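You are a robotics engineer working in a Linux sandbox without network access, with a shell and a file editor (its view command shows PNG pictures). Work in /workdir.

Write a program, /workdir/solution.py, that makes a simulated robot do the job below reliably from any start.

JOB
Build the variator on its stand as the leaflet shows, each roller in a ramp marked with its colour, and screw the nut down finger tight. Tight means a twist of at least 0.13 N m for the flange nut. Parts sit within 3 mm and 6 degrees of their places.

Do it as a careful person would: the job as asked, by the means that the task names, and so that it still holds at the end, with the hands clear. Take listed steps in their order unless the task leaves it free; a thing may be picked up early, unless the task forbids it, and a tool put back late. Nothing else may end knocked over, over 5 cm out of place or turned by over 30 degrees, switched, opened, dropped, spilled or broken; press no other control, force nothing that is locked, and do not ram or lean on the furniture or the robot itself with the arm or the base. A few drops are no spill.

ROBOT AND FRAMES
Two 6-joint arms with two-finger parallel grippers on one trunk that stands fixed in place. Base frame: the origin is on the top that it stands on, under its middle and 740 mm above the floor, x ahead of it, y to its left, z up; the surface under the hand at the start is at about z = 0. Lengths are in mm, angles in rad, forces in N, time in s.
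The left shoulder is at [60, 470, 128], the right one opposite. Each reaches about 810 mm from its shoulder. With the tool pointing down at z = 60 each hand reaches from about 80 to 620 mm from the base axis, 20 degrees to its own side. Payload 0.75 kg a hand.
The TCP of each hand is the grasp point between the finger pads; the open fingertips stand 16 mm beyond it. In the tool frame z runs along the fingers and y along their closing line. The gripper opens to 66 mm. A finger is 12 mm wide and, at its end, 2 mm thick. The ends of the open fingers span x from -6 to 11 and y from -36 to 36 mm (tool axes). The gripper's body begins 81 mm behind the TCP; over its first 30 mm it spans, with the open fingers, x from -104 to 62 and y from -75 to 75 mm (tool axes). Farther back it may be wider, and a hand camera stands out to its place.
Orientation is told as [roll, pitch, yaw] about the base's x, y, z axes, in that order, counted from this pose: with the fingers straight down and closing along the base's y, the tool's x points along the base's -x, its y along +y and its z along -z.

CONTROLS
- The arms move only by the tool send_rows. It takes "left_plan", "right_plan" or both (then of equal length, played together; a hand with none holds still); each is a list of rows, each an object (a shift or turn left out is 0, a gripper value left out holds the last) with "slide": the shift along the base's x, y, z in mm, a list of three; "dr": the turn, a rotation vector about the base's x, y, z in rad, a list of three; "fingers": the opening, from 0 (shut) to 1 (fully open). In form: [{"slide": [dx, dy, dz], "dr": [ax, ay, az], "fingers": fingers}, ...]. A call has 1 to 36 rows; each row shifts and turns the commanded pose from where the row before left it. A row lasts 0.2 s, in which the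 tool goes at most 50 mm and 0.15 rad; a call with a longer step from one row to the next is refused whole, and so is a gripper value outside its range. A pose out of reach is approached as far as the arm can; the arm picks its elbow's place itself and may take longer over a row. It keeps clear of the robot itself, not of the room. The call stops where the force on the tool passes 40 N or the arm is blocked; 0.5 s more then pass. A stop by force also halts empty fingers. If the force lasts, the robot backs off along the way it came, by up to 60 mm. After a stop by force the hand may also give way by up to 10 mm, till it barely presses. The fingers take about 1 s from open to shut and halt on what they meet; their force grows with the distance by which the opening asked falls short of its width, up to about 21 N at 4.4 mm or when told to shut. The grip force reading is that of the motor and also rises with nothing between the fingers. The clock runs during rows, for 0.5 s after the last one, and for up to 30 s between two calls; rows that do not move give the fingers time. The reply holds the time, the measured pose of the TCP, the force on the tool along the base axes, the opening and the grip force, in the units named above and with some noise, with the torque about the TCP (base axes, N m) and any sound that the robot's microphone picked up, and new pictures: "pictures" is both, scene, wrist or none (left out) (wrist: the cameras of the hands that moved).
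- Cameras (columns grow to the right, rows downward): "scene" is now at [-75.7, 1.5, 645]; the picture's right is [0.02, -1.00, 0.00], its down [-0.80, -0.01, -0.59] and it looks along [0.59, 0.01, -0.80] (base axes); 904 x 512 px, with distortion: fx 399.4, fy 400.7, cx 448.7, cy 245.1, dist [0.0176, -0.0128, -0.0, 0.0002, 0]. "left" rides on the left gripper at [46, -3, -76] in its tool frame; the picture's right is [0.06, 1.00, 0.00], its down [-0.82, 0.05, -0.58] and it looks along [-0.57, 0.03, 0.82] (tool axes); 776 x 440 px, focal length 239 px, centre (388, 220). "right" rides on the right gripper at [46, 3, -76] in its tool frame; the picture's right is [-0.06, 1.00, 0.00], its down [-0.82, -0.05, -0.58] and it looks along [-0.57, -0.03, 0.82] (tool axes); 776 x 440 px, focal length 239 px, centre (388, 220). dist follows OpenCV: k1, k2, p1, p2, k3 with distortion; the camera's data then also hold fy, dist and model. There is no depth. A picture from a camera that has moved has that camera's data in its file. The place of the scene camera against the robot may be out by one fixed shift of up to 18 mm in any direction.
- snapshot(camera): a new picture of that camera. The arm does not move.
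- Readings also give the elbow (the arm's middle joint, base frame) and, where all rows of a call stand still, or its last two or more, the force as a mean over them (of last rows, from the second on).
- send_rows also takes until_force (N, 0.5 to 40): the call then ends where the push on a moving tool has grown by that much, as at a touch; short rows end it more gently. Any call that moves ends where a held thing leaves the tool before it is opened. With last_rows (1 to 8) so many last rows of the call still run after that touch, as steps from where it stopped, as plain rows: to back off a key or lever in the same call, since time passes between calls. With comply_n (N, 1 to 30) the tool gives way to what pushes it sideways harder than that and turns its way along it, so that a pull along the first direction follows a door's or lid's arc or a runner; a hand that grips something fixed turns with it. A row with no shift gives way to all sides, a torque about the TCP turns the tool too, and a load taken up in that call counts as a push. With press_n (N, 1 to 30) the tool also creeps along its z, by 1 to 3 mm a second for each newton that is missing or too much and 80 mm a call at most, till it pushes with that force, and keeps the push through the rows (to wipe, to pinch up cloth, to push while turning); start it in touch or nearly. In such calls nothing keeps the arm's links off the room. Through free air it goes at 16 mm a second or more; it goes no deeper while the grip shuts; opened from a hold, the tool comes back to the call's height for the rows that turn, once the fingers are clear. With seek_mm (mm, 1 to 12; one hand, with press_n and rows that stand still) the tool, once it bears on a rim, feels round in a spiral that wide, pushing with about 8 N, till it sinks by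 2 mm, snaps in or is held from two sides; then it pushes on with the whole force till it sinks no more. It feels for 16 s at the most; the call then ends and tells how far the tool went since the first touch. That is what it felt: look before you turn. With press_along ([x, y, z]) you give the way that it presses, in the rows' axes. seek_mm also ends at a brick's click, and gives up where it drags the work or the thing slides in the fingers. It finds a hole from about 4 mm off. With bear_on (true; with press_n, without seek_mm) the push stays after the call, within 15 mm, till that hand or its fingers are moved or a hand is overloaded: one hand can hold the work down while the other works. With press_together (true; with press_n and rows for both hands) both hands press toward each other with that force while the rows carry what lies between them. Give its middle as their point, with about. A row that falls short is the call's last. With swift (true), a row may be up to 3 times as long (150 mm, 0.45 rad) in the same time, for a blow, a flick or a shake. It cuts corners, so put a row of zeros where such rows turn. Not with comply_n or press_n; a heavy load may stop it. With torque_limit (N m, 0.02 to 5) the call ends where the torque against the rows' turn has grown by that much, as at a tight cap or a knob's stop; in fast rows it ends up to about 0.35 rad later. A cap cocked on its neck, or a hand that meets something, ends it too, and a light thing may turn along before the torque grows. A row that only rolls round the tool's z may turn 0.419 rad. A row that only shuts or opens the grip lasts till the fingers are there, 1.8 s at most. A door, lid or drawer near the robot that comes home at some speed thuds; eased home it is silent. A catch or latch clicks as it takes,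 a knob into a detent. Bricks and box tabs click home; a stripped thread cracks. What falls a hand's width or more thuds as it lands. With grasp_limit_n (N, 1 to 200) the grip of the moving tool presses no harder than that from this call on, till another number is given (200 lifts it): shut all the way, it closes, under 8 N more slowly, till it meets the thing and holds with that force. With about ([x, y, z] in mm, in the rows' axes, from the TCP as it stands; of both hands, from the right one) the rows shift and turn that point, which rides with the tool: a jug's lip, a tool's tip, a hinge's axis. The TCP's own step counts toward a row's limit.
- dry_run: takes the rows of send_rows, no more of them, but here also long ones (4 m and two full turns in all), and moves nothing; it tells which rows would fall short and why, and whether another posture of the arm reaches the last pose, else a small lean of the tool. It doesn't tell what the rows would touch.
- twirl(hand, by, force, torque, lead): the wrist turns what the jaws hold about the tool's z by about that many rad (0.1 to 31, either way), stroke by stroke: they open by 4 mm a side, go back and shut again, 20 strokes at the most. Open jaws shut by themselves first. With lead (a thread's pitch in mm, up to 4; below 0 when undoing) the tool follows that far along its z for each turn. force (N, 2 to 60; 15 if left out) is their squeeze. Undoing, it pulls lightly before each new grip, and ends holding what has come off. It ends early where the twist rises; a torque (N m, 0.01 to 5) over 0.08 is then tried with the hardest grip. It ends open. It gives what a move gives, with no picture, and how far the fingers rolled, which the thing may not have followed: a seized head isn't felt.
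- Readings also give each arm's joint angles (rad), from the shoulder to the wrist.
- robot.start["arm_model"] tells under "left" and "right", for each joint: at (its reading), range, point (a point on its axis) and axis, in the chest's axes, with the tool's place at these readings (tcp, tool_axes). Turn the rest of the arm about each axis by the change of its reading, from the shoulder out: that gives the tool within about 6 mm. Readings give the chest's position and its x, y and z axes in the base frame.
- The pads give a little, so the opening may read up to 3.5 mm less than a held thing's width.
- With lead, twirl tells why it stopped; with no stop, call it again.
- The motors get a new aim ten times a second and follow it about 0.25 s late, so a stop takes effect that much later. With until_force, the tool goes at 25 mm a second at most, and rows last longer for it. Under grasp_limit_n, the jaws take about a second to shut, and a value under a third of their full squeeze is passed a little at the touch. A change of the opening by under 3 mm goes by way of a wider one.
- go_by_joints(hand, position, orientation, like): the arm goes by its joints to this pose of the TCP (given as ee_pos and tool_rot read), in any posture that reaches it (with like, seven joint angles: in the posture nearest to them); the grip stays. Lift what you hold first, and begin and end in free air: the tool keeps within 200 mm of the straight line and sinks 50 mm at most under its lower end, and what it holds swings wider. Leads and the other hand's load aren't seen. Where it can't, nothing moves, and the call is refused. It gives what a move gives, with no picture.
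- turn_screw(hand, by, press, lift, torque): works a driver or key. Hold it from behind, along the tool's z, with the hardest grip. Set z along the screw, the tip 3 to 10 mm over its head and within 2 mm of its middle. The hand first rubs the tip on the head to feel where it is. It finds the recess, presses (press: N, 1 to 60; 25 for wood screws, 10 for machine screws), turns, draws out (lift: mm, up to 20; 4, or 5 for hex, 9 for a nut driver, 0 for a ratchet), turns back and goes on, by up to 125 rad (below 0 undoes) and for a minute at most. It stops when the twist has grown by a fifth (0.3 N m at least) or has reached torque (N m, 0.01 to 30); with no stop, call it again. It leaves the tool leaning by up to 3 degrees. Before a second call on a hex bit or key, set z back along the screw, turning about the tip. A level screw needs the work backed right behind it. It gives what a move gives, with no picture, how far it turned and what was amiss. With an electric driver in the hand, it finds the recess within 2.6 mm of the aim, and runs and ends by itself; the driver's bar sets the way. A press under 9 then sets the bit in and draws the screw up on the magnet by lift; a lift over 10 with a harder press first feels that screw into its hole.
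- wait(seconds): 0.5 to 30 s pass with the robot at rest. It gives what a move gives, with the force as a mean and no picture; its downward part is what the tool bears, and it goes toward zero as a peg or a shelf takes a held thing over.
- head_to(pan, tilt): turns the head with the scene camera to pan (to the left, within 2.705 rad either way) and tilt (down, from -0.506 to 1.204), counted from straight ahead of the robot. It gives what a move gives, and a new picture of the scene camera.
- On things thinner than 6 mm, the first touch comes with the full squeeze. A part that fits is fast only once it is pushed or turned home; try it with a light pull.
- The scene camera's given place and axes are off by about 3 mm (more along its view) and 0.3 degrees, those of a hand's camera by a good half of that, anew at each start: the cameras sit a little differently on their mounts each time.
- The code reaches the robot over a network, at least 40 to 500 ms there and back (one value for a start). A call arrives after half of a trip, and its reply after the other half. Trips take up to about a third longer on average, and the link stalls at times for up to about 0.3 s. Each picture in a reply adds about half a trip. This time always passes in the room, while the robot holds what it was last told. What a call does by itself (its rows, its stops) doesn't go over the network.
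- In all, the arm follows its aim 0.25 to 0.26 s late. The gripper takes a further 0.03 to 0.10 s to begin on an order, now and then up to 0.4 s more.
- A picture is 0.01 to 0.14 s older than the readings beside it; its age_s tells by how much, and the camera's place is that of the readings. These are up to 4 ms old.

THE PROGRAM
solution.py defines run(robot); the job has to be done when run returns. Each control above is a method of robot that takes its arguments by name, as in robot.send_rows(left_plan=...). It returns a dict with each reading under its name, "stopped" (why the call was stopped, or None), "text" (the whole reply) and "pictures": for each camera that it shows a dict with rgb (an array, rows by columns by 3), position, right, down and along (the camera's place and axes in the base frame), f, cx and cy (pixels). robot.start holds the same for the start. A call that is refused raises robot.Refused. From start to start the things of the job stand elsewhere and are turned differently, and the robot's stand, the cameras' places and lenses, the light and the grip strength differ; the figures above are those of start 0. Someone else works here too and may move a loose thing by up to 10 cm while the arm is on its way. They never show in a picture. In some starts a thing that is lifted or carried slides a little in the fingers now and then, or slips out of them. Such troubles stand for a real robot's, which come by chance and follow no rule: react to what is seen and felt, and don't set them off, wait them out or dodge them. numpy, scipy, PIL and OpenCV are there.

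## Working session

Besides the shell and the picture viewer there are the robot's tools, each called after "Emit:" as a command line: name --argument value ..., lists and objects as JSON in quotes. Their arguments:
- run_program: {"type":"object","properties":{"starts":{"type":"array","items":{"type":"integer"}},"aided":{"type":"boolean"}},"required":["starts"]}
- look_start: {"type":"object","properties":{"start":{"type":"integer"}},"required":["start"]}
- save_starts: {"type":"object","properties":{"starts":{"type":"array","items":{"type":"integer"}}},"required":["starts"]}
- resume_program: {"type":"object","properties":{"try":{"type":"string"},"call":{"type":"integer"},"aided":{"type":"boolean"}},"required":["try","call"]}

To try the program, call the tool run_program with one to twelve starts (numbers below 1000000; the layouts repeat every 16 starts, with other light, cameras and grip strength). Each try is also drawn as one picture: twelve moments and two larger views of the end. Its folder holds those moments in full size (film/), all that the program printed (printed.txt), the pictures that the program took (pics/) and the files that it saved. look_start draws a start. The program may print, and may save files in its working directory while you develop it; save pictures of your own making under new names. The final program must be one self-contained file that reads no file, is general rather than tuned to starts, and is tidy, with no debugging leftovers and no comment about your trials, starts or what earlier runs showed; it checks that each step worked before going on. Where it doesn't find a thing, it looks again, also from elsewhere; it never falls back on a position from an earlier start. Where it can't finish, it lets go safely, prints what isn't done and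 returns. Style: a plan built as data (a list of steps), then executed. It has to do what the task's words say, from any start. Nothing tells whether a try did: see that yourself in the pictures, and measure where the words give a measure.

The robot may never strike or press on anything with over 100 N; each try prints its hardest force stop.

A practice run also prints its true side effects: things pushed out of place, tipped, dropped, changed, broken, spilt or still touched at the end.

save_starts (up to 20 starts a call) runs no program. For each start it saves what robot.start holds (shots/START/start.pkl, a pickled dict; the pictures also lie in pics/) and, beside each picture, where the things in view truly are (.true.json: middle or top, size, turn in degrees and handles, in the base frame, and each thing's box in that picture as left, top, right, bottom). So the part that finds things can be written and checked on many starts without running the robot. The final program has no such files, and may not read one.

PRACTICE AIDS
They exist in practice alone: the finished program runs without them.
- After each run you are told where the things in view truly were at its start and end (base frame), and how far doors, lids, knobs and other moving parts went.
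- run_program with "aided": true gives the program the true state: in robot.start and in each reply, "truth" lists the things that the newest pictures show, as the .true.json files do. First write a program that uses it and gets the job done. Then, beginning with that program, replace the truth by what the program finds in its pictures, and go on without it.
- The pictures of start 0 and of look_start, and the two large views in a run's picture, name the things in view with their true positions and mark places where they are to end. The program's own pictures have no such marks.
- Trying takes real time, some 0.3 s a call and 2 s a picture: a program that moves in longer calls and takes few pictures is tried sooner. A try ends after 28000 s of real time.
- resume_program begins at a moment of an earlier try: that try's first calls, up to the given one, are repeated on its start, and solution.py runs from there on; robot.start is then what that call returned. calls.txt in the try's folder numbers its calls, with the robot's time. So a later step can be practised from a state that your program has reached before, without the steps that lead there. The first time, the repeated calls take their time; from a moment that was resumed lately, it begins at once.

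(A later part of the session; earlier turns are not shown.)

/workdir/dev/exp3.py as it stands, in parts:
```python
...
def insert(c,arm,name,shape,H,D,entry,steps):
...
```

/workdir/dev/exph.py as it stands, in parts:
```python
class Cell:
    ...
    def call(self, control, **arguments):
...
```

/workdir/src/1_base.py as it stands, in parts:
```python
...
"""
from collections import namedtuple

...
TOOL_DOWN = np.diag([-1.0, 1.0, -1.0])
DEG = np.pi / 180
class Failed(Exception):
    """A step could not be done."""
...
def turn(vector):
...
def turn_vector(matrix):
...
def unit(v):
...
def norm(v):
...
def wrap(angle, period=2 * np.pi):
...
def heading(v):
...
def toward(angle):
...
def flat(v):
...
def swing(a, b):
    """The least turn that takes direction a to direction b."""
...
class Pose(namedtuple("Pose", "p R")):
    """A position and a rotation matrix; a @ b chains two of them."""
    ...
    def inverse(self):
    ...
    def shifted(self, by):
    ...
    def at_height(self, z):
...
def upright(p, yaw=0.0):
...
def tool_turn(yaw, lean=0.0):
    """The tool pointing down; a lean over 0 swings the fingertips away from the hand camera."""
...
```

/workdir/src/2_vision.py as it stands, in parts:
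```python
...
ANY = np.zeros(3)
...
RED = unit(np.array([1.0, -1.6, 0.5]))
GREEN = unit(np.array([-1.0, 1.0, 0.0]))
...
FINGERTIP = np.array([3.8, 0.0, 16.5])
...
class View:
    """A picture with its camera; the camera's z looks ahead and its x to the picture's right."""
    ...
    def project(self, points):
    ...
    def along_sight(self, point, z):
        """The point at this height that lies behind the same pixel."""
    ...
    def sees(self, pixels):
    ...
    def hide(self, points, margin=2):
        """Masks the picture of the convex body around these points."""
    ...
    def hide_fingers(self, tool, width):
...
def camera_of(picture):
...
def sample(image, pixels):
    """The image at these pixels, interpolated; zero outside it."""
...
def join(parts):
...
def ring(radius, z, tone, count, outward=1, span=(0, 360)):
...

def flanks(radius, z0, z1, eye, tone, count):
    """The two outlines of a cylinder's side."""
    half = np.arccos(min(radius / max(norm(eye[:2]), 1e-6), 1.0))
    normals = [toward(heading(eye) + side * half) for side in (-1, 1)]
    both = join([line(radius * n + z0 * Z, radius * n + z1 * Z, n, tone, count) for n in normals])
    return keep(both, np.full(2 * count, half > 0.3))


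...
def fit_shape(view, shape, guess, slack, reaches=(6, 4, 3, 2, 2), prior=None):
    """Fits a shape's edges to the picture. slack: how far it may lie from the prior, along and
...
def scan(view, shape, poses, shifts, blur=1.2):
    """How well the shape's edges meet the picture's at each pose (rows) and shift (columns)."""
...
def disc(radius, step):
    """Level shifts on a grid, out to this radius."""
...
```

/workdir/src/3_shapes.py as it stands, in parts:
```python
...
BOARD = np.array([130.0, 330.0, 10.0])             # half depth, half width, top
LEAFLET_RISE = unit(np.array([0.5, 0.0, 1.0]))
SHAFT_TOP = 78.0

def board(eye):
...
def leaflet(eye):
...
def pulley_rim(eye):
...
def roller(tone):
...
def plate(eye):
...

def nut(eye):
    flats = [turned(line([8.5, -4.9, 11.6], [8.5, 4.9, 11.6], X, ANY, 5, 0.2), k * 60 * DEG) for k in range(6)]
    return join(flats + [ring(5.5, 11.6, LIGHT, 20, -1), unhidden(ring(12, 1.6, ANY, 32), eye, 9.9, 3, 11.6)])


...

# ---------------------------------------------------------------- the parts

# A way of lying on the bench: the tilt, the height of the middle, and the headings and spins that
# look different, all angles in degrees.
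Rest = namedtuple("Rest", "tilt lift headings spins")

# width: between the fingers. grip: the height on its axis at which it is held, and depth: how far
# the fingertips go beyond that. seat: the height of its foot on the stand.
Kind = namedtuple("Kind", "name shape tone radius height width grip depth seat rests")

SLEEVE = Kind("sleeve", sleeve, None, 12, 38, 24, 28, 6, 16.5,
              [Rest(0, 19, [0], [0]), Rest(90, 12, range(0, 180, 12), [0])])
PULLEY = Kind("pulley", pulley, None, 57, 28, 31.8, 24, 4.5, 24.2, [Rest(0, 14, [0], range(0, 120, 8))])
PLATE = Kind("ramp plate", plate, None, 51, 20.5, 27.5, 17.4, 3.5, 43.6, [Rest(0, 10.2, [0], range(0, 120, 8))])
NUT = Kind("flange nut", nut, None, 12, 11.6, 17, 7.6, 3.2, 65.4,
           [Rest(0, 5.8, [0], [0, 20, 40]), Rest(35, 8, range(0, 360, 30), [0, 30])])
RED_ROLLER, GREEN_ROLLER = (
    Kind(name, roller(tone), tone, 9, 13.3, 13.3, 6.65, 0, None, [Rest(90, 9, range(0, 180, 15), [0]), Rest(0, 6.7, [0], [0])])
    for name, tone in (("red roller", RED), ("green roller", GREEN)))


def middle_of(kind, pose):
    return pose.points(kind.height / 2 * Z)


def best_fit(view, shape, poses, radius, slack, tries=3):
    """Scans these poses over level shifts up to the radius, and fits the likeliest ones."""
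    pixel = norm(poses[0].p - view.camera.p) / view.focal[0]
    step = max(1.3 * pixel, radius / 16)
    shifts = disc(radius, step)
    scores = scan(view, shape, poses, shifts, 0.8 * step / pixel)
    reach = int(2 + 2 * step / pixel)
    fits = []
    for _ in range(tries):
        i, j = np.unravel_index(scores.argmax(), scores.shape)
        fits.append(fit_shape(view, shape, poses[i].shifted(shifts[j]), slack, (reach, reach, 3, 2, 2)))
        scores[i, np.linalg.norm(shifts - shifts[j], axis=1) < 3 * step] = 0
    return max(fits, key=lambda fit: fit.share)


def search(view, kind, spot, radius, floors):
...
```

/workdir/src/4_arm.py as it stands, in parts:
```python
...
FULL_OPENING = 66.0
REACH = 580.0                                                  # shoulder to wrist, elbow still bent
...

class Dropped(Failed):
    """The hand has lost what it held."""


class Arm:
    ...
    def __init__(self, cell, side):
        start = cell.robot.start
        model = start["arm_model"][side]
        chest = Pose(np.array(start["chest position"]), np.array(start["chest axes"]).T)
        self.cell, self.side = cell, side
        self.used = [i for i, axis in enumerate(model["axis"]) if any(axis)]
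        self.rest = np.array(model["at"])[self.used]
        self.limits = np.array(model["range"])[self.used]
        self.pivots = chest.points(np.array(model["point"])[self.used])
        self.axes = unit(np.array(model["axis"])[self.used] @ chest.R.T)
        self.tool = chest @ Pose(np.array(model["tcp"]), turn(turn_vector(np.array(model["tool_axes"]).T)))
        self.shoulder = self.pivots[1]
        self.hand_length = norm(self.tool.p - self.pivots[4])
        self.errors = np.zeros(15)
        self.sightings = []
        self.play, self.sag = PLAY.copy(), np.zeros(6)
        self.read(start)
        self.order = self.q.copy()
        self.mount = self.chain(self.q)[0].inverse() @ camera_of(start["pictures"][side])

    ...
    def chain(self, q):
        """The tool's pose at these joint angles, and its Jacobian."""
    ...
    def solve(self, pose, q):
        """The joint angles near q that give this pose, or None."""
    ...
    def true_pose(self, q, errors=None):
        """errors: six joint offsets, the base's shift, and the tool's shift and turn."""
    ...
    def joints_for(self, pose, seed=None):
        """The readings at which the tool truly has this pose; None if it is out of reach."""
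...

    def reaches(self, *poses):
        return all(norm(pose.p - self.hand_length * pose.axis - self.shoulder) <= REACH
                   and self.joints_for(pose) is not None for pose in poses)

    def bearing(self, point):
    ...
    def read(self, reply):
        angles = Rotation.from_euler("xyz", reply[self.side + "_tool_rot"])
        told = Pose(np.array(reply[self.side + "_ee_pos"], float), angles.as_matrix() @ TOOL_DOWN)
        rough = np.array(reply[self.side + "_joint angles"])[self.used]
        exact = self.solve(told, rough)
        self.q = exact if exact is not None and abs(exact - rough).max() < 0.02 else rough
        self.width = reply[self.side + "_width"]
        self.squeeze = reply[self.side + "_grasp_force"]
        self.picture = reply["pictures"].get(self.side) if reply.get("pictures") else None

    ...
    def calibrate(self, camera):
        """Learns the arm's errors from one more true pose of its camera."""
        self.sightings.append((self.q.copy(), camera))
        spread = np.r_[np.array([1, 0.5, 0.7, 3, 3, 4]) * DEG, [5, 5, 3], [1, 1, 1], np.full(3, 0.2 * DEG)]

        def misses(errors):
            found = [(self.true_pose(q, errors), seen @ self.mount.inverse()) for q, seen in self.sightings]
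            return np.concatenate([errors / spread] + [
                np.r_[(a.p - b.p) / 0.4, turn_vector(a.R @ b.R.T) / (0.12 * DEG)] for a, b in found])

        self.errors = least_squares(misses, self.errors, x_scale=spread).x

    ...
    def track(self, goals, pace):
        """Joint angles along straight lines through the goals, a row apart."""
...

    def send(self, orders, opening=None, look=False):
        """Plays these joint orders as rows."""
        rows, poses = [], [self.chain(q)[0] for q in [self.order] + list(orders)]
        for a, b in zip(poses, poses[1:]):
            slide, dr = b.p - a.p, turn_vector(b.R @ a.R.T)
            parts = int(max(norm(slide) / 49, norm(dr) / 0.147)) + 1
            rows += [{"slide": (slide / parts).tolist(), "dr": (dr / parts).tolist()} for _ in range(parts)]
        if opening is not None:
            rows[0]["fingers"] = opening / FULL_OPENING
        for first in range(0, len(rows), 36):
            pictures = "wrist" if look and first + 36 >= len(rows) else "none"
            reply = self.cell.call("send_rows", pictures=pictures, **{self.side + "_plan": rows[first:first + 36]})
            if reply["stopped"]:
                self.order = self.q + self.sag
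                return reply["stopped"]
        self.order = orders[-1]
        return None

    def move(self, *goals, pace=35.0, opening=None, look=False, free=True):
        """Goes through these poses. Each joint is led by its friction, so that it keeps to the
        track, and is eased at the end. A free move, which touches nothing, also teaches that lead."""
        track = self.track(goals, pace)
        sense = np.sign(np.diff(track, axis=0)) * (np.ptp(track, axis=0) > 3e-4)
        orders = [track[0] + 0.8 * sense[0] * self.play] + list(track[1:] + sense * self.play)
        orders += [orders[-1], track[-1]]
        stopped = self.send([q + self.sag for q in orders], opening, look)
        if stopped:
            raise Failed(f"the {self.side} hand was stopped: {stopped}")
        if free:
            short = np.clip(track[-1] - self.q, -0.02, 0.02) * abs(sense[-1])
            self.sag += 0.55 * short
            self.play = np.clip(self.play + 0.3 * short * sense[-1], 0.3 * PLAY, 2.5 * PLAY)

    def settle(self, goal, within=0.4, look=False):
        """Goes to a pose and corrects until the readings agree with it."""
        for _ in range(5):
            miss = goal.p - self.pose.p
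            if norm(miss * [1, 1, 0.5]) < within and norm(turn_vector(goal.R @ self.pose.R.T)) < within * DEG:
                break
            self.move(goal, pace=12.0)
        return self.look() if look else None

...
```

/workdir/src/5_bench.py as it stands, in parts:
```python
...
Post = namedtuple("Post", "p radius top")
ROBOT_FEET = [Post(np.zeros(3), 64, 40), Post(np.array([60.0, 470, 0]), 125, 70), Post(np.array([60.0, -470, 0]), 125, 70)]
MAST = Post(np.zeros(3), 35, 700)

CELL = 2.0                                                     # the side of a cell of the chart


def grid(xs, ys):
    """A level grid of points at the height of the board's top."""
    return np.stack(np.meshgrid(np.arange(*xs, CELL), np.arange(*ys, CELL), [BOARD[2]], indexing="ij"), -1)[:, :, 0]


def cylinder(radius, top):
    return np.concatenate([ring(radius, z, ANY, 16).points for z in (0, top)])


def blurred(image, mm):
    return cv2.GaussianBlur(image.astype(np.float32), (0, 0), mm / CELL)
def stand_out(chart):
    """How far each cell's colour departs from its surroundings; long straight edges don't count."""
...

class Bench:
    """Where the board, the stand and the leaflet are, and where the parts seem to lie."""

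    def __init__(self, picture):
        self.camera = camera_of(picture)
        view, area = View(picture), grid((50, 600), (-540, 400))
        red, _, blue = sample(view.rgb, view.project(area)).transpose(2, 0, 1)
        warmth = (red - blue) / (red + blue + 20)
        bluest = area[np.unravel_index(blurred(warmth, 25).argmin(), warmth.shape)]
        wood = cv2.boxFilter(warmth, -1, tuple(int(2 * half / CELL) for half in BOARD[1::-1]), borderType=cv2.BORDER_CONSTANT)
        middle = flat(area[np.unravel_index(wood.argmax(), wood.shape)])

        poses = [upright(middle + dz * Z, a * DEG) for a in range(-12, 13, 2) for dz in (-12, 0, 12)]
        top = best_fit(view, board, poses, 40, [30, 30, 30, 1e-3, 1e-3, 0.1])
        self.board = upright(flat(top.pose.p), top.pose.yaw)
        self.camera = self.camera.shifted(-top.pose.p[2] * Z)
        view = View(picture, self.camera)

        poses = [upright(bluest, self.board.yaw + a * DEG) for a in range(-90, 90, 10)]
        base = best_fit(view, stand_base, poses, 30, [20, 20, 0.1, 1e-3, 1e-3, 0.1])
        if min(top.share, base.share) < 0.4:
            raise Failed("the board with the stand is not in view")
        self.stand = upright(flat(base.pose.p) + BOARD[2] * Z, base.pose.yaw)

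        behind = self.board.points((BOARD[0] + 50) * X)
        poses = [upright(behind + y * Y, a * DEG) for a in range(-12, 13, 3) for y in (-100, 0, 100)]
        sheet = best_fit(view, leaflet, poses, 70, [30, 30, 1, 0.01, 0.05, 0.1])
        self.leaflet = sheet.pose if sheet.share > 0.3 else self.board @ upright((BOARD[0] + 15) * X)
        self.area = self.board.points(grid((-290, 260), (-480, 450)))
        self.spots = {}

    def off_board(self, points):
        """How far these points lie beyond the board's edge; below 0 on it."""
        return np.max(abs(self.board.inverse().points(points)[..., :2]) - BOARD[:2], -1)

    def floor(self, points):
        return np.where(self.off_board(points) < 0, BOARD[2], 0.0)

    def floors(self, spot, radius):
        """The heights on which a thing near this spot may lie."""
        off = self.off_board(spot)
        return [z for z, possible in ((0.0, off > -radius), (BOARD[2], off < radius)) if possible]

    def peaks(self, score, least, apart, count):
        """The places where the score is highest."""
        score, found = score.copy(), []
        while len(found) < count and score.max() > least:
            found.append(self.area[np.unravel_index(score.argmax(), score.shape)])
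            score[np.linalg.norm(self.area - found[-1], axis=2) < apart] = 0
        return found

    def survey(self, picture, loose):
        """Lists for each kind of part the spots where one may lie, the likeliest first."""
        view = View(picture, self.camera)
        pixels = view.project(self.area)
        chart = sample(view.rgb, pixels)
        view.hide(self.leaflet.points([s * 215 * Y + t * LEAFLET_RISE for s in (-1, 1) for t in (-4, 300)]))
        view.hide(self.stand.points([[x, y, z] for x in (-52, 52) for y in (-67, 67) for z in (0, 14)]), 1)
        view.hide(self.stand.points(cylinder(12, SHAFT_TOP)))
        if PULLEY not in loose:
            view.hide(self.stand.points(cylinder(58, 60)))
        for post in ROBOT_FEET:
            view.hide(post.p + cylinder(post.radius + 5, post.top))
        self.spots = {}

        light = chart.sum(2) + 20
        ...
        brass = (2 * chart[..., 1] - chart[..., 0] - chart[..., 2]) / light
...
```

```bash
cd /workdir && df -h . | tail -1 && python - <<'E'
import re
s=open('src/3_shapes.py').read()
a=s.index('# ---------------------------------------------------------------- the parts')
s=s[:a]+'''# ---------------------------------------------------------------- the parts

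# A way of lying on the bench: the tilt, the height of the middle, and the headings and spins that
# look different, all angles in degrees.
Rest = namedtuple("Rest", "tilt lift headings spins")

# width: between the fingers. grip: the height on its axis at which it is held, pad: that point's x
# in the tool frame, and depth: how far the fingertips go beyond it. seat: the height of its foot on
# the stand, and entry: that height as it first meets the stand or the parts on it.
Kind = namedtuple("Kind", "name shape radius height width grip pad depth seat entry rests")

SLEEVE = Kind("sleeve", sleeve, 12, 38, 24, 28, 3.4, 6, 16.5, SHAFT_TOP,
              [Rest(0, 19, [0], [0]), Rest(90, 12, range(0, 180, 12), [0])])
PULLEY = Kind("pulley", pulley, 57, 28, 31.8, 24, 3.4, 4.5, 24.2, SHAFT_TOP, [Rest(0, 14, [0], range(0, 120, 8))])
PLATE = Kind("ramp plate", plate, 51, 20.5, 27.5, 17.4, 3.4, 3.5, 43.6, SHAFT_TOP - 6,
             [Rest(0, 10.2, [0], range(0, 120, 8))])
NUT = Kind("flange nut", nut, 12, 11.6, 17, 7.6, 1.0, 3.4, 65.4, SHAFT_TOP,
           [Rest(0, 5.8, [0], [0, 20, 40]), Rest(35, 8, range(0, 360, 30), [0, 30])])
ROLLERS = RED_ROLLER, GREEN_ROLLER = [
    Kind(name, roller(tone), 8.65, 13.3, 13.3, 6.65, 3.4, -2.2, None, None,
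         [Rest(90, 8.65, range(0, 180, 15), [0]), Rest(0, 6.65, [0], [0])])
    for name, tone in (("red roller", RED), ("green roller", GREEN))]


def middle_of(kind, pose):
    return pose.points(kind.height / 2 * Z)


def stands(pose):
    return abs(pose.axis[2]) > 0.6


def end_for_end(kind, pose):
    return pose @ Pose(kind.height * Z, turn(np.pi * X))


def slack_of(kind, pose, shift):
    """How far a fit may stray from this pose: a small part that lies flat is taken to stay so."""
    askew = abs(wrap(pose.tilt, np.pi / 2)) > 0.2
    lean = 0.2 if askew else 0.1 if kind.radius > 20 else 0.03
    return [shift, shift, 3, lean, lean, 0.2]


def best_fit(view, shape, poses, radius, slack, tries=3):
    """Scans these poses over level shifts up to the radius, and fits the likeliest ones."""
    pixel = norm(poses[0].p - view.camera.p) / view.focal[0]
    step = max(1.3 * pixel, radius / 16)
    shifts = disc(radius, step)
    scores = scan(view, shape, poses, shifts, 0.8 * step / pixel)
    reach = int(2 + 2 * step / pixel)
    fits = []
    for _ in range(tries):
        i, j = np.unravel_index(scores.argmax(), scores.shape)
        fits.append(fit_shape(view, shape, poses[i].shifted(shifts[j]), slack, (reach, reach, 3, 2, 2)))
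        scores[i, np.linalg.norm(shifts - shifts[j], axis=1) < 3 * step] = 0
    return max(fits, key=lambda fit: fit.share)


def search(view, kind, spot, radius, floors):
    """The best fit of a part that lies in any of its ways near the line of sight to this spot."""
    fits = []
    for rest in kind.rests:
        turns = [turn(a * DEG * Z) @ turn(rest.tilt * DEG * Y) @ turn(b * DEG * Z)
                 for a in rest.headings for b in rest.spins]
        poses = [Pose(view.along_sight(spot, floor + rest.lift) - R[:, 2] * kind.height / 2, R)
                 for floor in floors for R in turns]
        fits.append(best_fit(view, kind.shape, poses, radius, slack_of(kind, poses[0], 8)))
    return max(fits, key=lambda fit: fit.share)
'''
s=s.replace('''def nut(eye):''','''def covered_pulley(eye):
    """The ramp plate, with the pulley's rim under it."""
    down = (PULLEY.seat - PLATE.seat) * Z
    rim = pulley_rim(eye - down)
    return join([plate(eye), rim._replace(points=rim.points + down)])


def nut(eye):''')
s=s.replace('SHAFT_TOP = 78.0','BASE = np.array([50.0, 65.0, 13.4])                # the same of the stand\'s base\nSHAFT_TOP = 78.0')
open('src/3_shapes.py','w').write(s)

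s=open('src/2_vision.py').read()
s=s.replace('''def flanks(''','''def cylinder(radius, top):
    return np.concatenate([ring(radius, z, ANY, 16).points for z in (0, top)])


def flanks(''')
open('src/2_vision.py','w').write(s)

s=open('src/5_bench.py').read()
s=s.replace('''def cylinder(radius, top):
    return np.concatenate([ring(radius, z, ANY, 16).points for z in (0, top)])


''','')
a=s.index('class Bench:')
s=s[:a]+'''class Bench:
    """Where the board, the stand and the leaflet are, and where the parts seem to lie."""

    def __init__(self, picture):
        view, area = View(picture), grid((50, 600), (-540, 400), CELL)
        red, _, blue = sample(view.rgb, view.project(area)).transpose(2, 0, 1)
        warmth = (red - blue) / (red + blue + 20)
        bluest = area[np.unravel_index(blurred(warmth, 25).argmin(), warmth.shape)]
        size = tuple(int(2 * half / CELL) for half in BOARD[1::-1])
        wood = cv2.boxFilter(warmth, -1, size, borderType=cv2.BORDER_CONSTANT)
        middle = flat(area[np.unravel_index(wood.argmax(), wood.shape)])

        poses = [upright(middle + dz * Z, a * DEG) for a in range(-12, 13, 2) for dz in (-12, 0, 12)]
        top = best_fit(view, board, poses, 40, [30, 30, 30, 1e-3, 1e-3, 0.1])
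        self.board = upright(flat(top.pose.p), top.pose.yaw)
        self.camera_error = top.pose.p[2] * Z
        view = self.view_of(picture)

        poses = [upright(bluest, self.board.yaw + a * DEG) for a in range(-90, 90, 10)]
        base = best_fit(view, stand_base, poses, 30, [20, 20, 0.1, 1e-3, 1e-3, 0.1])
        if min(top.share, base.share) < 0.4:
            raise Failed("the board with the stand is not in view")
        self.stand = upright(flat(base.pose.p) + BOARD[2] * Z, base.pose.yaw)

        behind = self.board.points((BOARD[0] + 50) * X)
        poses = [upright(behind + y * Y, a * DEG) for a in range(-12, 13, 3) for y in (-100, 0, 100)]
        sheet = best_fit(view, leaflet, poses, 70, [30, 30, 1, 0.01, 0.05, 0.1])
        self.leaflet = sheet.pose if sheet.share > 0.3 else self.board @ upright((BOARD[0] + 15) * X)

        self.area = self.board.points(grid((-290, 260), (-480, 450), CELL))
        self.fixtures = ROBOT_POSTS + [Post(self.stand.p, 22, 33), Post(self.stand.p, 10, BOARD[2] + SHAFT_TOP)]
        self.spots, self.parts = {}, []

    def view_of(self, picture):
        return View(picture, camera_of(picture).shifted(-self.camera_error))

    # -- heights

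    def off_board(self, points):
        """How far these points lie beyond the board's edge; below 0 on it."""
        return np.max(abs(self.board.inverse().points(points)[..., :2]) - BOARD[:2], -1)

    def off_base(self, points):
        return np.max(abs(self.stand.inverse().points(points)[..., :2]) - BASE[:2], -1)

    def floor(self, points, margin=0.0):
        return BOARD[2] * (self.off_board(points) < margin) + BASE[2] * (self.off_base(points) < margin)

    def floors(self, spot, radius):
        """The heights on which a thing near this spot may lie."""
        return sorted({float(self.floor(spot, margin)) for margin in (-radius, 0, radius)})

    def ground(self, points, margin, but=None):
        """The height of what stands under these points, or within the margin of them, leaving out
        the part at the spot `but`."""
        height = self.floor(points, margin)
        sheet = self.leaflet.inverse().points(points)
        slope = (sheet[..., 0] + margin + 5) * LEAFLET_RISE[2] / LEAFLET_RISE[0]
        height = np.maximum(height, np.minimum(slope, 275) * (abs(sheet[..., 1]) < 215 + margin))
        for post in self.fixtures + self.others(but):
            inside = np.hypot(points[..., 0] - post.p[0], points[..., 1] - post.p[1]) < post.radius + margin
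            height = np.maximum(height, post.top * inside)
        return height

    # -- the loose parts

    def others(self, spot):
        return [post for post in self.parts if spot is None or norm(flat(post.p - spot)) > SAME_SPOT]

    def forget(self, kind, spot):
        self.parts = self.others(spot)
        self.spots[kind.name] = [s for s in self.spots[kind.name] if norm(flat(s - spot)) > SAME_SPOT]

    def note(self, kind, pose):
        spot = middle_of(kind, pose)
        self.forget(kind, spot)
        self.spots[kind.name].insert(0, spot)
        radius = kind.radius if stands(pose) else np.hypot(kind.radius, kind.height / 2)
        self.parts.append(Post(spot, radius, pose.points(cylinder(kind.radius, kind.height))[:, 2].max()))

    def peaks(self, score, least, apart, count):
        """The places where the score is highest."""
        score, found = score.copy(), []
        while len(found) < count and score.max() > least:
            found.append(self.area[np.unravel_index(score.argmax(), score.shape)])
            score[np.linalg.norm(self.area - found[-1], axis=2) < apart] = 0
        return found

    def survey(self, view, loose):
        """Lists for each kind of loose part the spots where one may lie, the likeliest first."""
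        pixels = view.project(self.area)
        chart = sample(view.rgb, pixels)
        view.hide(self.leaflet.points([s * 215 * Y + t * LEAFLET_RISE for s in (-1, 1) for t in (-4, 300)]))
        for post in self.fixtures:
            if post is not MAST and post.top > RAIL_TOP:
                view.hide(flat(post.p) + cylinder(post.radius + 2, post.top))
        self.spots, self.parts = {kind.name: [] for kind in loose}, []

        light = chart.sum(2) + 20
        busy = np.hypot(*np.gradient(np.log(light))) * blurred(view.sees(pixels), 3) ** 8 * (abs(self.off_base(self.area)) > 8)
        brass = (2 * chart[..., 1] - chart[..., 0] - chart[..., 2]) / light
        for kind, score in ((PULLEY, blurred(busy, 22)), (PLATE, blurred(brass, 20) - blurred(brass, 60))):
            if kind in loose:
                fits = [search(view, kind, spot, 24, self.floors(spot, 50))
                        for spot in self.peaks(score * view.sees(pixels), 0, 60, 2)]
                self.rank(view, kind, fits, [fit.share for fit in fits])

        hue = (chart[..., 0] - chart[..., 1]) / (chart[..., 0] + chart[..., 1] + 10)
        hue = blurred(hue - median_filter(hue, size=(1, 23)), 3.5) * view.sees(pixels) * (abs(self.off_base(self.area)) > 5)
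        for kind, sign in zip(ROLLERS, (1, -1)):
            spots = [view.along_sight(spot, self.floor(spot) + kind.radius) for spot in self.peaks(sign * hue, 0.13, 16, 5)]
            self.spots[kind.name] = spots
            for spot in spots[:loose.count(kind)]:
                self.parts.append(Post(spot, 11, spot[2] + kind.radius))
                view.hide(spot + cylinder(13, 18) - 9 * Z)

        steel = [kind for kind in (SLEEVE, NUT) if kind in loose]
        size = blurred(stand_out(chart) * view.sees(pixels), 6)
        spots = self.peaks(size, 0.08, 40, 4)
        fits = {kind.name: [search(view, kind, spot, 18, self.floors(spot, 25)) for spot in spots] for kind in steel}
        likeness = {name: np.array([fit.share for fit in found]) for name, found in fits.items()}
        for kind in steel:
            lead = len(steel) * likeness[kind.name] - sum(likeness.values())
            self.rank(view, kind, fits[kind.name], lead + (np.arange(len(spots)) < len(steel)) - 0.01 * np.arange(len(spots)))

    def rank(self, view, kind, fits, merits):
        poses = [fits[i].pose for i in np.argsort(merits)[::-1]]
        self.spots[kind.name] = [middle_of(kind, pose) for pose in poses]
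        for pose in poses[:1]:
            self.note(kind, pose)
            view.hide(pose.points(cylinder(kind.radius, kind.height)))

    def places(self, kind, near, shoulder):
        """Free and level places for this part, in easy reach from the shoulder, the best first."""
        places = self.board.points(grid((-240, 130), (-400, 400), 8)).reshape(-1, 3)
        reach = np.linalg.norm((places - shoulder)[:, :2], axis=1)
        places, reach = (a[(reach > 260) & (reach < 535)] for a in (places, reach))
        places[:, 2] = self.floor(places)
        radius = max(kind.radius, 0.6 * kind.height)
        room = np.zeros(len(places))
        for spare in (4, 12, 25, 40):
            around = np.concatenate([ring(r, 0, ANY, 20).points for r in np.linspace(0, radius + spare, 5)])
            level = np.all(self.ground(places[:, None] + around, 4, near) == places[:, 2:], axis=1)
            room[level] = spare
        cost = np.linalg.norm(places - near, axis=1) + 3 * np.maximum(reach - 480, 0) - 6 * room
        chosen = []
        for place in places[room > 0][np.argsort(cost[room > 0])]:
            if all(norm(place - other) > 30 for other in chosen):
                chosen.append(place)
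        return chosen[:40]
'''
s=s.replace('''def grid(xs, ys):
    """A level grid of points at the height of the board's top."""
    return np.stack(np.meshgrid(np.arange(*xs, CELL), np.arange(*ys, CELL), [BOARD[2]], indexing="ij"), -1)[:, :, 0]''','''def grid(xs, ys, step):
    """A level grid of points at the height of the board's top."""
    return np.stack(np.meshgrid(np.arange(*xs, step), np.arange(*ys, step), [BOARD[2]], indexing="ij"), -1)[:, :, 0]''')
a=s.index('ROBOT_FEET'); b=s.index('def grid')
s=s[:a]+'''MAST = Post(np.zeros(3), 35, 700)
ROBOT_POSTS = [MAST, Post(np.zeros(3), 66, 40)] + [
    Post(np.array([60.0, y, 0]), radius, top) for y in (-470, 470) for radius, top in ((128, 30), (85, 170))]
RAIL_TOP = 13.5                                                # the rollers lie between low rails
SAME_SPOT = 22.0
CELL = 2.0                                                     # the side of a cell of the chart


'''+s[b:]
open('src/5_bench.py','w').write(s)

s=open('src/4_arm.py').read()
s=s.replace('''        self.read(start)
        self.order = self.q.copy()
        self.mount''','''        self.hold = None
        self.read(start)
        self.order = self.q.copy()
        tool = self.chain(self.q)[0]
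        if norm(turn_vector(tool.R @ TOOL_DOWN)) < 0.1:         # it was told to point straight down
            self.order = self.solve(Pose(tool.p, TOOL_DOWN), self.q)
        self.mount''')
s=s.replace('''        self.squeeze = reply[self.side + "_grasp_force"]
''','''        self.twist = abs(np.dot(reply[self.side + "_wrist_torque"], told.axis))
''')
s=s.replace('''class Dropped(Failed):
    """The hand has lost what it held."""
''','''# What a hand holds: the kind of part, its pose in the tool frame, and the opening that it takes.
Hold = namedtuple("Hold", "kind pose width")
''')
s=s.replace('''    def reaches(self, *poses):
        return all(norm(pose.p - self.hand_length * pose.axis - self.shoulder) <= REACH
                   and self.joints_for(pose) is not None for pose in poses)
''','''    def stretch(self, pose):
        """How far from the shoulder the wrist is with the tool at this pose."""
        return norm(pose.p - self.errors[6:9] - self.hand_length * pose.axis - self.shoulder)

    def reaches(self, *poses):
        """Whether the arm takes these poses with room to spare in its joints."""
        if not all(220 < self.stretch(pose) < REACH for pose in poses):
            return False
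        low, high = self.limits.T
        return all(q is not None and q[4] > 0.35 and np.all((q > low + 0.1) & (q < high - 0.1))
                   for q in map(self.joints_for, poses))

    def within_reach(self, pose):
        """The pose, drawn in toward the shoulder as far as need be."""
        while self.stretch(pose) > REACH:
            pose = pose.shifted(-5 * toward(self.bearing(pose.p)))
        return pose
''')
s=s.replace("[5, 5, 3], [1, 1, 1]","[12, 12, 3], [1, 1, 1]")
a=s.index('    def send(self'); b=s.index('    def move(self')
s=s[:a]+'''    def play_rows(self, rows, order, look=False, **limits):
        """Plays rows that lead to this joint order, and tells why they were stopped, if they were."""
        self.order = order
        for first in range(0, len(rows), 36):
            pictures = "wrist" if look and first + 36 >= len(rows) else "none"
            reply = self.cell.call("send_rows", pictures=pictures, **{self.side + "_plan": rows[first:first + 36]}, **limits)
            if reply["stopped"]:
                self.order = self.q.copy()
                break
        if self.hold and self.width < self.hold.width - 5:
            lost, self.hold = self.hold.kind, None
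            raise Failed(f"the {lost.name} slipped out of the {self.side} hand")
        return reply["stopped"]

    def send(self, orders, opening=None, look=False):
        """Plays these joint orders as rows."""
        rows, poses = [], [self.chain(q)[0] for q in [self.order] + list(orders)]
        for a, b in zip(poses, poses[1:]):
            slide, dr = b.p - a.p, turn_vector(b.R @ a.R.T)
            parts = int(max(norm(slide) / 49, norm(dr) / 0.147)) + 1
            rows += [{"slide": (slide / parts).tolist(), "dr": (dr / parts).tolist()} for _ in range(parts)]
        if opening is not None:
            rows[0]["fingers"] = opening / FULL_OPENING
        stopped = self.play_rows(rows, orders[-1], look)
        if stopped:
            raise Failed(f"the {self.side} hand was stopped: {stopped}")

    def roll(self, by, step, look=False, **limits):
        """Turns the last joint alone, and tells whether a limit stopped it."""
        count = int(np.ceil(abs(by) / step))
        row = {"dr": (self.chain(self.order)[0].axis * by / count).tolist()}
        return bool(self.play_rows([row] * count, self.order + by * np.eye(6)[5], look, **limits))

'''+s[b:]
s=s.replace('''        stopped = self.send([q + self.sag for q in orders], opening, look)
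        if stopped:
            raise Failed(f"the {self.side} hand was stopped: {stopped}")
''','''        self.send([q + self.sag for q in orders], opening, look)
''')
a=s.index('    def settle(self')
s=s[:a]+'''    def settle(self, goal, within=0.4):
        """Goes to a pose and corrects until the readings agree with it."""
        for _ in range(5):
            miss = goal.p - self.pose.p
            if norm(miss * [1, 1, 0.5]) < within and norm(turn_vector(goal.R @ self.pose.R.T)) < within * DEG:
                break
            self.move(goal, pace=12.0)

    def relax(self):
        """Stops pushing against whatever the hand touches."""
        self.send([self.q + self.sag])

    def set_fingers(self, opening):
        self.hold = None
        self.play_rows([{"fingers": opening / FULL_OPENING}], self.order)

    def look(self, tool=None):
        """The hand camera's view, in the frame in which the tool has this pose."""
        if self.picture is None:
            self.picture = self.cell.robot.snapshot(camera=self.side)["pictures"][self.side]
        tool = tool or self.pose
        view = View(self.picture, tool @ self.mount)
        view.hide_fingers(tool, self.width)
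        return view
'''
open('src/4_arm.py','w').write(s)
E
cat > src/6_grips.py <<'E'


# ---------------------------------------------------------------- choosing grips and ways

HAND_BODY = np.array([[x, y, z] for x in np.linspace(-104, 62, 9) for y in np.linspace(-75, 75, 9) for z in (-81, -115)]
                     + [point for z in (-150, -200, -240) for point in ring(55, z, ANY, 12).points])
LEANS = np.array([0, 10, -10, 20, -20, 30, -30, 40, -40, 45, -45, 50]) * DEG
SPARE_OPENING = 18.0
CRUISING = 60.0                                                # over the tallest loose part


def hand_points(opening):
    """Points on the hand's skin, in the tool frame."""
    finger = np.array([[x, opening / 2 + y, FINGERTIP[2] - back] for back in (0, 10, 22, 36, 55, 75)
                       for x in np.linspace(-1.2 - 0.38 * back, 8.9 + 0.1 * back, 2 + back // 20)
                       for y in np.linspace(0, 2.5 + 0.45 * back, 2 + back // 30)])
    return np.concatenate([finger, finger * [1, -1, 1], HAND_BODY])


def backed(tool, by):
    return tool.shifted(-by * tool.axis)


def yaw_of(tool):
    return heading(tool.R[:, 1]) - np.pi / 2


def width_of(kind, part):
    return 2 * kind.radius if kind in ROLLERS and stands(part) else kind.width


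def lies_as_fitted(kind, part):
    return not stands(part) if kind in ROLLERS else part.axis[2] > 0.6


def grip_pose(kind, part, closing, lean):
    """The tool's pose for holding a part with the fingers closing along this direction."""
    up = part.axis * np.sign(part.axis[2]) if stands(part) else Z
    down = unit(closing * (closing @ up) - up)
    R = np.c_[np.cross(closing, down), closing, down] @ turn(-lean * Y)
    depth = kind.depth if lies_as_fitted(kind, part) else min(6.0, kind.grip - 2)
    beyond = (depth - 5 * abs(np.sin(lean))) / np.cos(lean)
    return Pose(part.points(kind.grip * Z) - R @ [kind.pad, 0, FINGERTIP[2] - beyond], R)


class Planner:
    """Chooses poses which the arms reach, and at which the hands touch nothing else."""

    def __init__(self, bench, builder):
        self.bench, self.builder = bench, builder

    def lack(self, tool, points, margin, but=None):
        """How much higher the tool would have to be for these points of it to be clear."""
        world = tool.points(points)
        room = 1 + 0.08 * np.clip(FINGERTIP[2] - points[:, 2], 0, 120)
        return np.max(self.bench.ground(world, margin, but) + room - world[:, 2])

    def allows(self, arm, tool, opening, margin, but):
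        """Whether the hand can come in to this pose along its fingers."""
        way = [tool, backed(tool, 20), backed(tool, 40)]
        if arm.stretch(way[-1]) > REACH:
            return False
        points = hand_points(opening)
        return all(self.lack(pose, points, margin, but) < 0 for pose in way) and arm.reaches(way[0], way[-1])

    def viewpoint(self, arm, spot, distance, swivel=0.0, least_lean=0.0):
        """A pose from which the fingers point at the spot, or None."""
        points = hand_points(FULL_OPENING)
        for lean in least_lean + np.arange(0, 0.8, 0.15):
            tool = backed(Pose(spot, tool_turn(arm.bearing(spot) + swivel, lean)), distance)
            tool = tool.shifted(max(0, self.lack(tool, points, 12) + 10, CRUISING + 20 - tool.p[2]) * Z)
            if arm.reaches(tool):
                return tool
        return None

    def route(self, arm, goal):
        """Poses that lead to the goal at a height at which the hand and its load clear everything."""
        points = hand_points(arm.width if arm.hold else FULL_OPENING)
        if arm.hold:
            kind = arm.hold.kind
            load = [cylinder(radius, kind.height) for radius in np.arange(kind.radius, 0, -14)]
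            points = np.concatenate([points, arm.hold.pose.points(np.concatenate(load))])
        way = [arm.true_pose(q) for q in arm.track([goal], 12.0)]
        height = max(tool.p[2] + max(self.lack(tool, points, 10) + 7, CRUISING - tool.points(points)[:, 2].min())
                     for tool in way)
        ends = [arm.within_reach(tool.at_height(height)) for tool in (way[0], goal) if tool.p[2] < height - 2]
        return ends + [goal]

    def grips(self, arm, kind, part, leans, margin):
        """The poses in which this arm can take the part, the handiest first."""
        if stands(part):
            closings = [part.R @ toward(a * DEG) for a in range(0, 360, 60 if kind is NUT else 15)]
        else:
            across = part.axis if kind in ROLLERS else unit(np.cross(Z, part.axis))
            closings = [across, -across]
        spot, rated = middle_of(kind, part), []
        for closing in closings:
            for lean in leans:
                tool = grip_pose(kind, part, closing, lean)
                swivel = abs(wrap(yaw_of(tool) - arm.bearing(spot)))
                rated.append((2 * abs(lean) + np.pi - tool.tilt + 0.3 * swivel, tool))
        for _, tool in sorted(rated, key=lambda pair: pair[0]):
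            if self.allows(arm, tool, width_of(kind, part) + SPARE_OPENING, margin, spot):
                yield tool

    def fitting_grip(self, kind, part, margins=(8, 1)):
        """A grip of the building hand with which the part can go on the stand, or None."""
        if not lies_as_fitted(kind, part):
            return None
        leans = [0.0] if kind is NUT or kind in ROLLERS else LEANS[abs(LEANS) < 0.4]
        return next((tool for margin in margins for tool in self.grips(self.builder, kind, part, leans, margin)), None)

    def landing(self, arm, kind, held, places, level):
        """A pose in which a part that is held like this can be set down, with its axis level or
        upright, so that the building hand can go on with it; or None."""
        axis = TOOL_DOWN @ held.axis
        R = swing(axis, unit(flat(axis)) if level else Z) @ TOOL_DOWN
        if R[2, 2] > -0.3:
            return None
        for place in places:
            for swivel in np.array([0, 30, -30, 60, -60, 90, -90, 120, -120, 150, -150]) * DEG:
                turned_to = turn((arm.bearing(place) + swivel) * Z) @ R @ held.R
                part = Pose(place + level * (kind.radius * Z - kind.height / 2 * turned_to[:, 2]), turned_to)
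                if not self.allows(arm, part @ held.inverse(), 2 * SPARE_OPENING + 12, 8, None):
                    continue
                if lies_as_fitted(kind, part):
                    if self.fitting_grip(kind, part, [10]):
                        return part
                    break
                if next(self.grips(self.builder, kind, part, LEANS[abs(LEANS) > 0.6], 10), None):
                    return part
        return None

    def transfer(self, arm, kind, part):
        """A way of bringing a part to where, and how, the building hand needs it: the part's pose
        as it is taken, the grip, and the pose in which it is set down."""
        spot = middle_of(kind, part)
        self.bench.forget(kind, spot)
        places = self.bench.places(kind, spot, self.builder.shoulder)
        ways = [part, end_for_end(kind, part)] if kind is SLEEVE and not stands(part) else [part]
        righting = LEANS if lies_as_fitted(kind, part) or stands(part) != (kind in ROLLERS) else LEANS[abs(LEANS) > 0.4]
        choices = [(kind in ROLLERS, righting if stands(part) else LEANS[abs(LEANS) > 0.4])]
        if not stands(part):
            choices.append((True, LEANS))
        for margin in (8, 1):
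            for level, leans in choices:
                for way in ways:
                    for tool in islice(self.grips(arm, kind, way, leans, margin), 12):
                        landing = self.landing(arm, kind, tool.inverse() @ way, places, level)
                        if landing:
                            return way, tool, landing
        raise Failed(f"no way was found to take the {kind.name} from {spot.round()}")
E
sed -i 's/^from collections import namedtuple/from collections import namedtuple\nfrom itertools import islice/' src/1_base.py
```

```text
/dev/vda        252G  2.4G   79G   3% /
```

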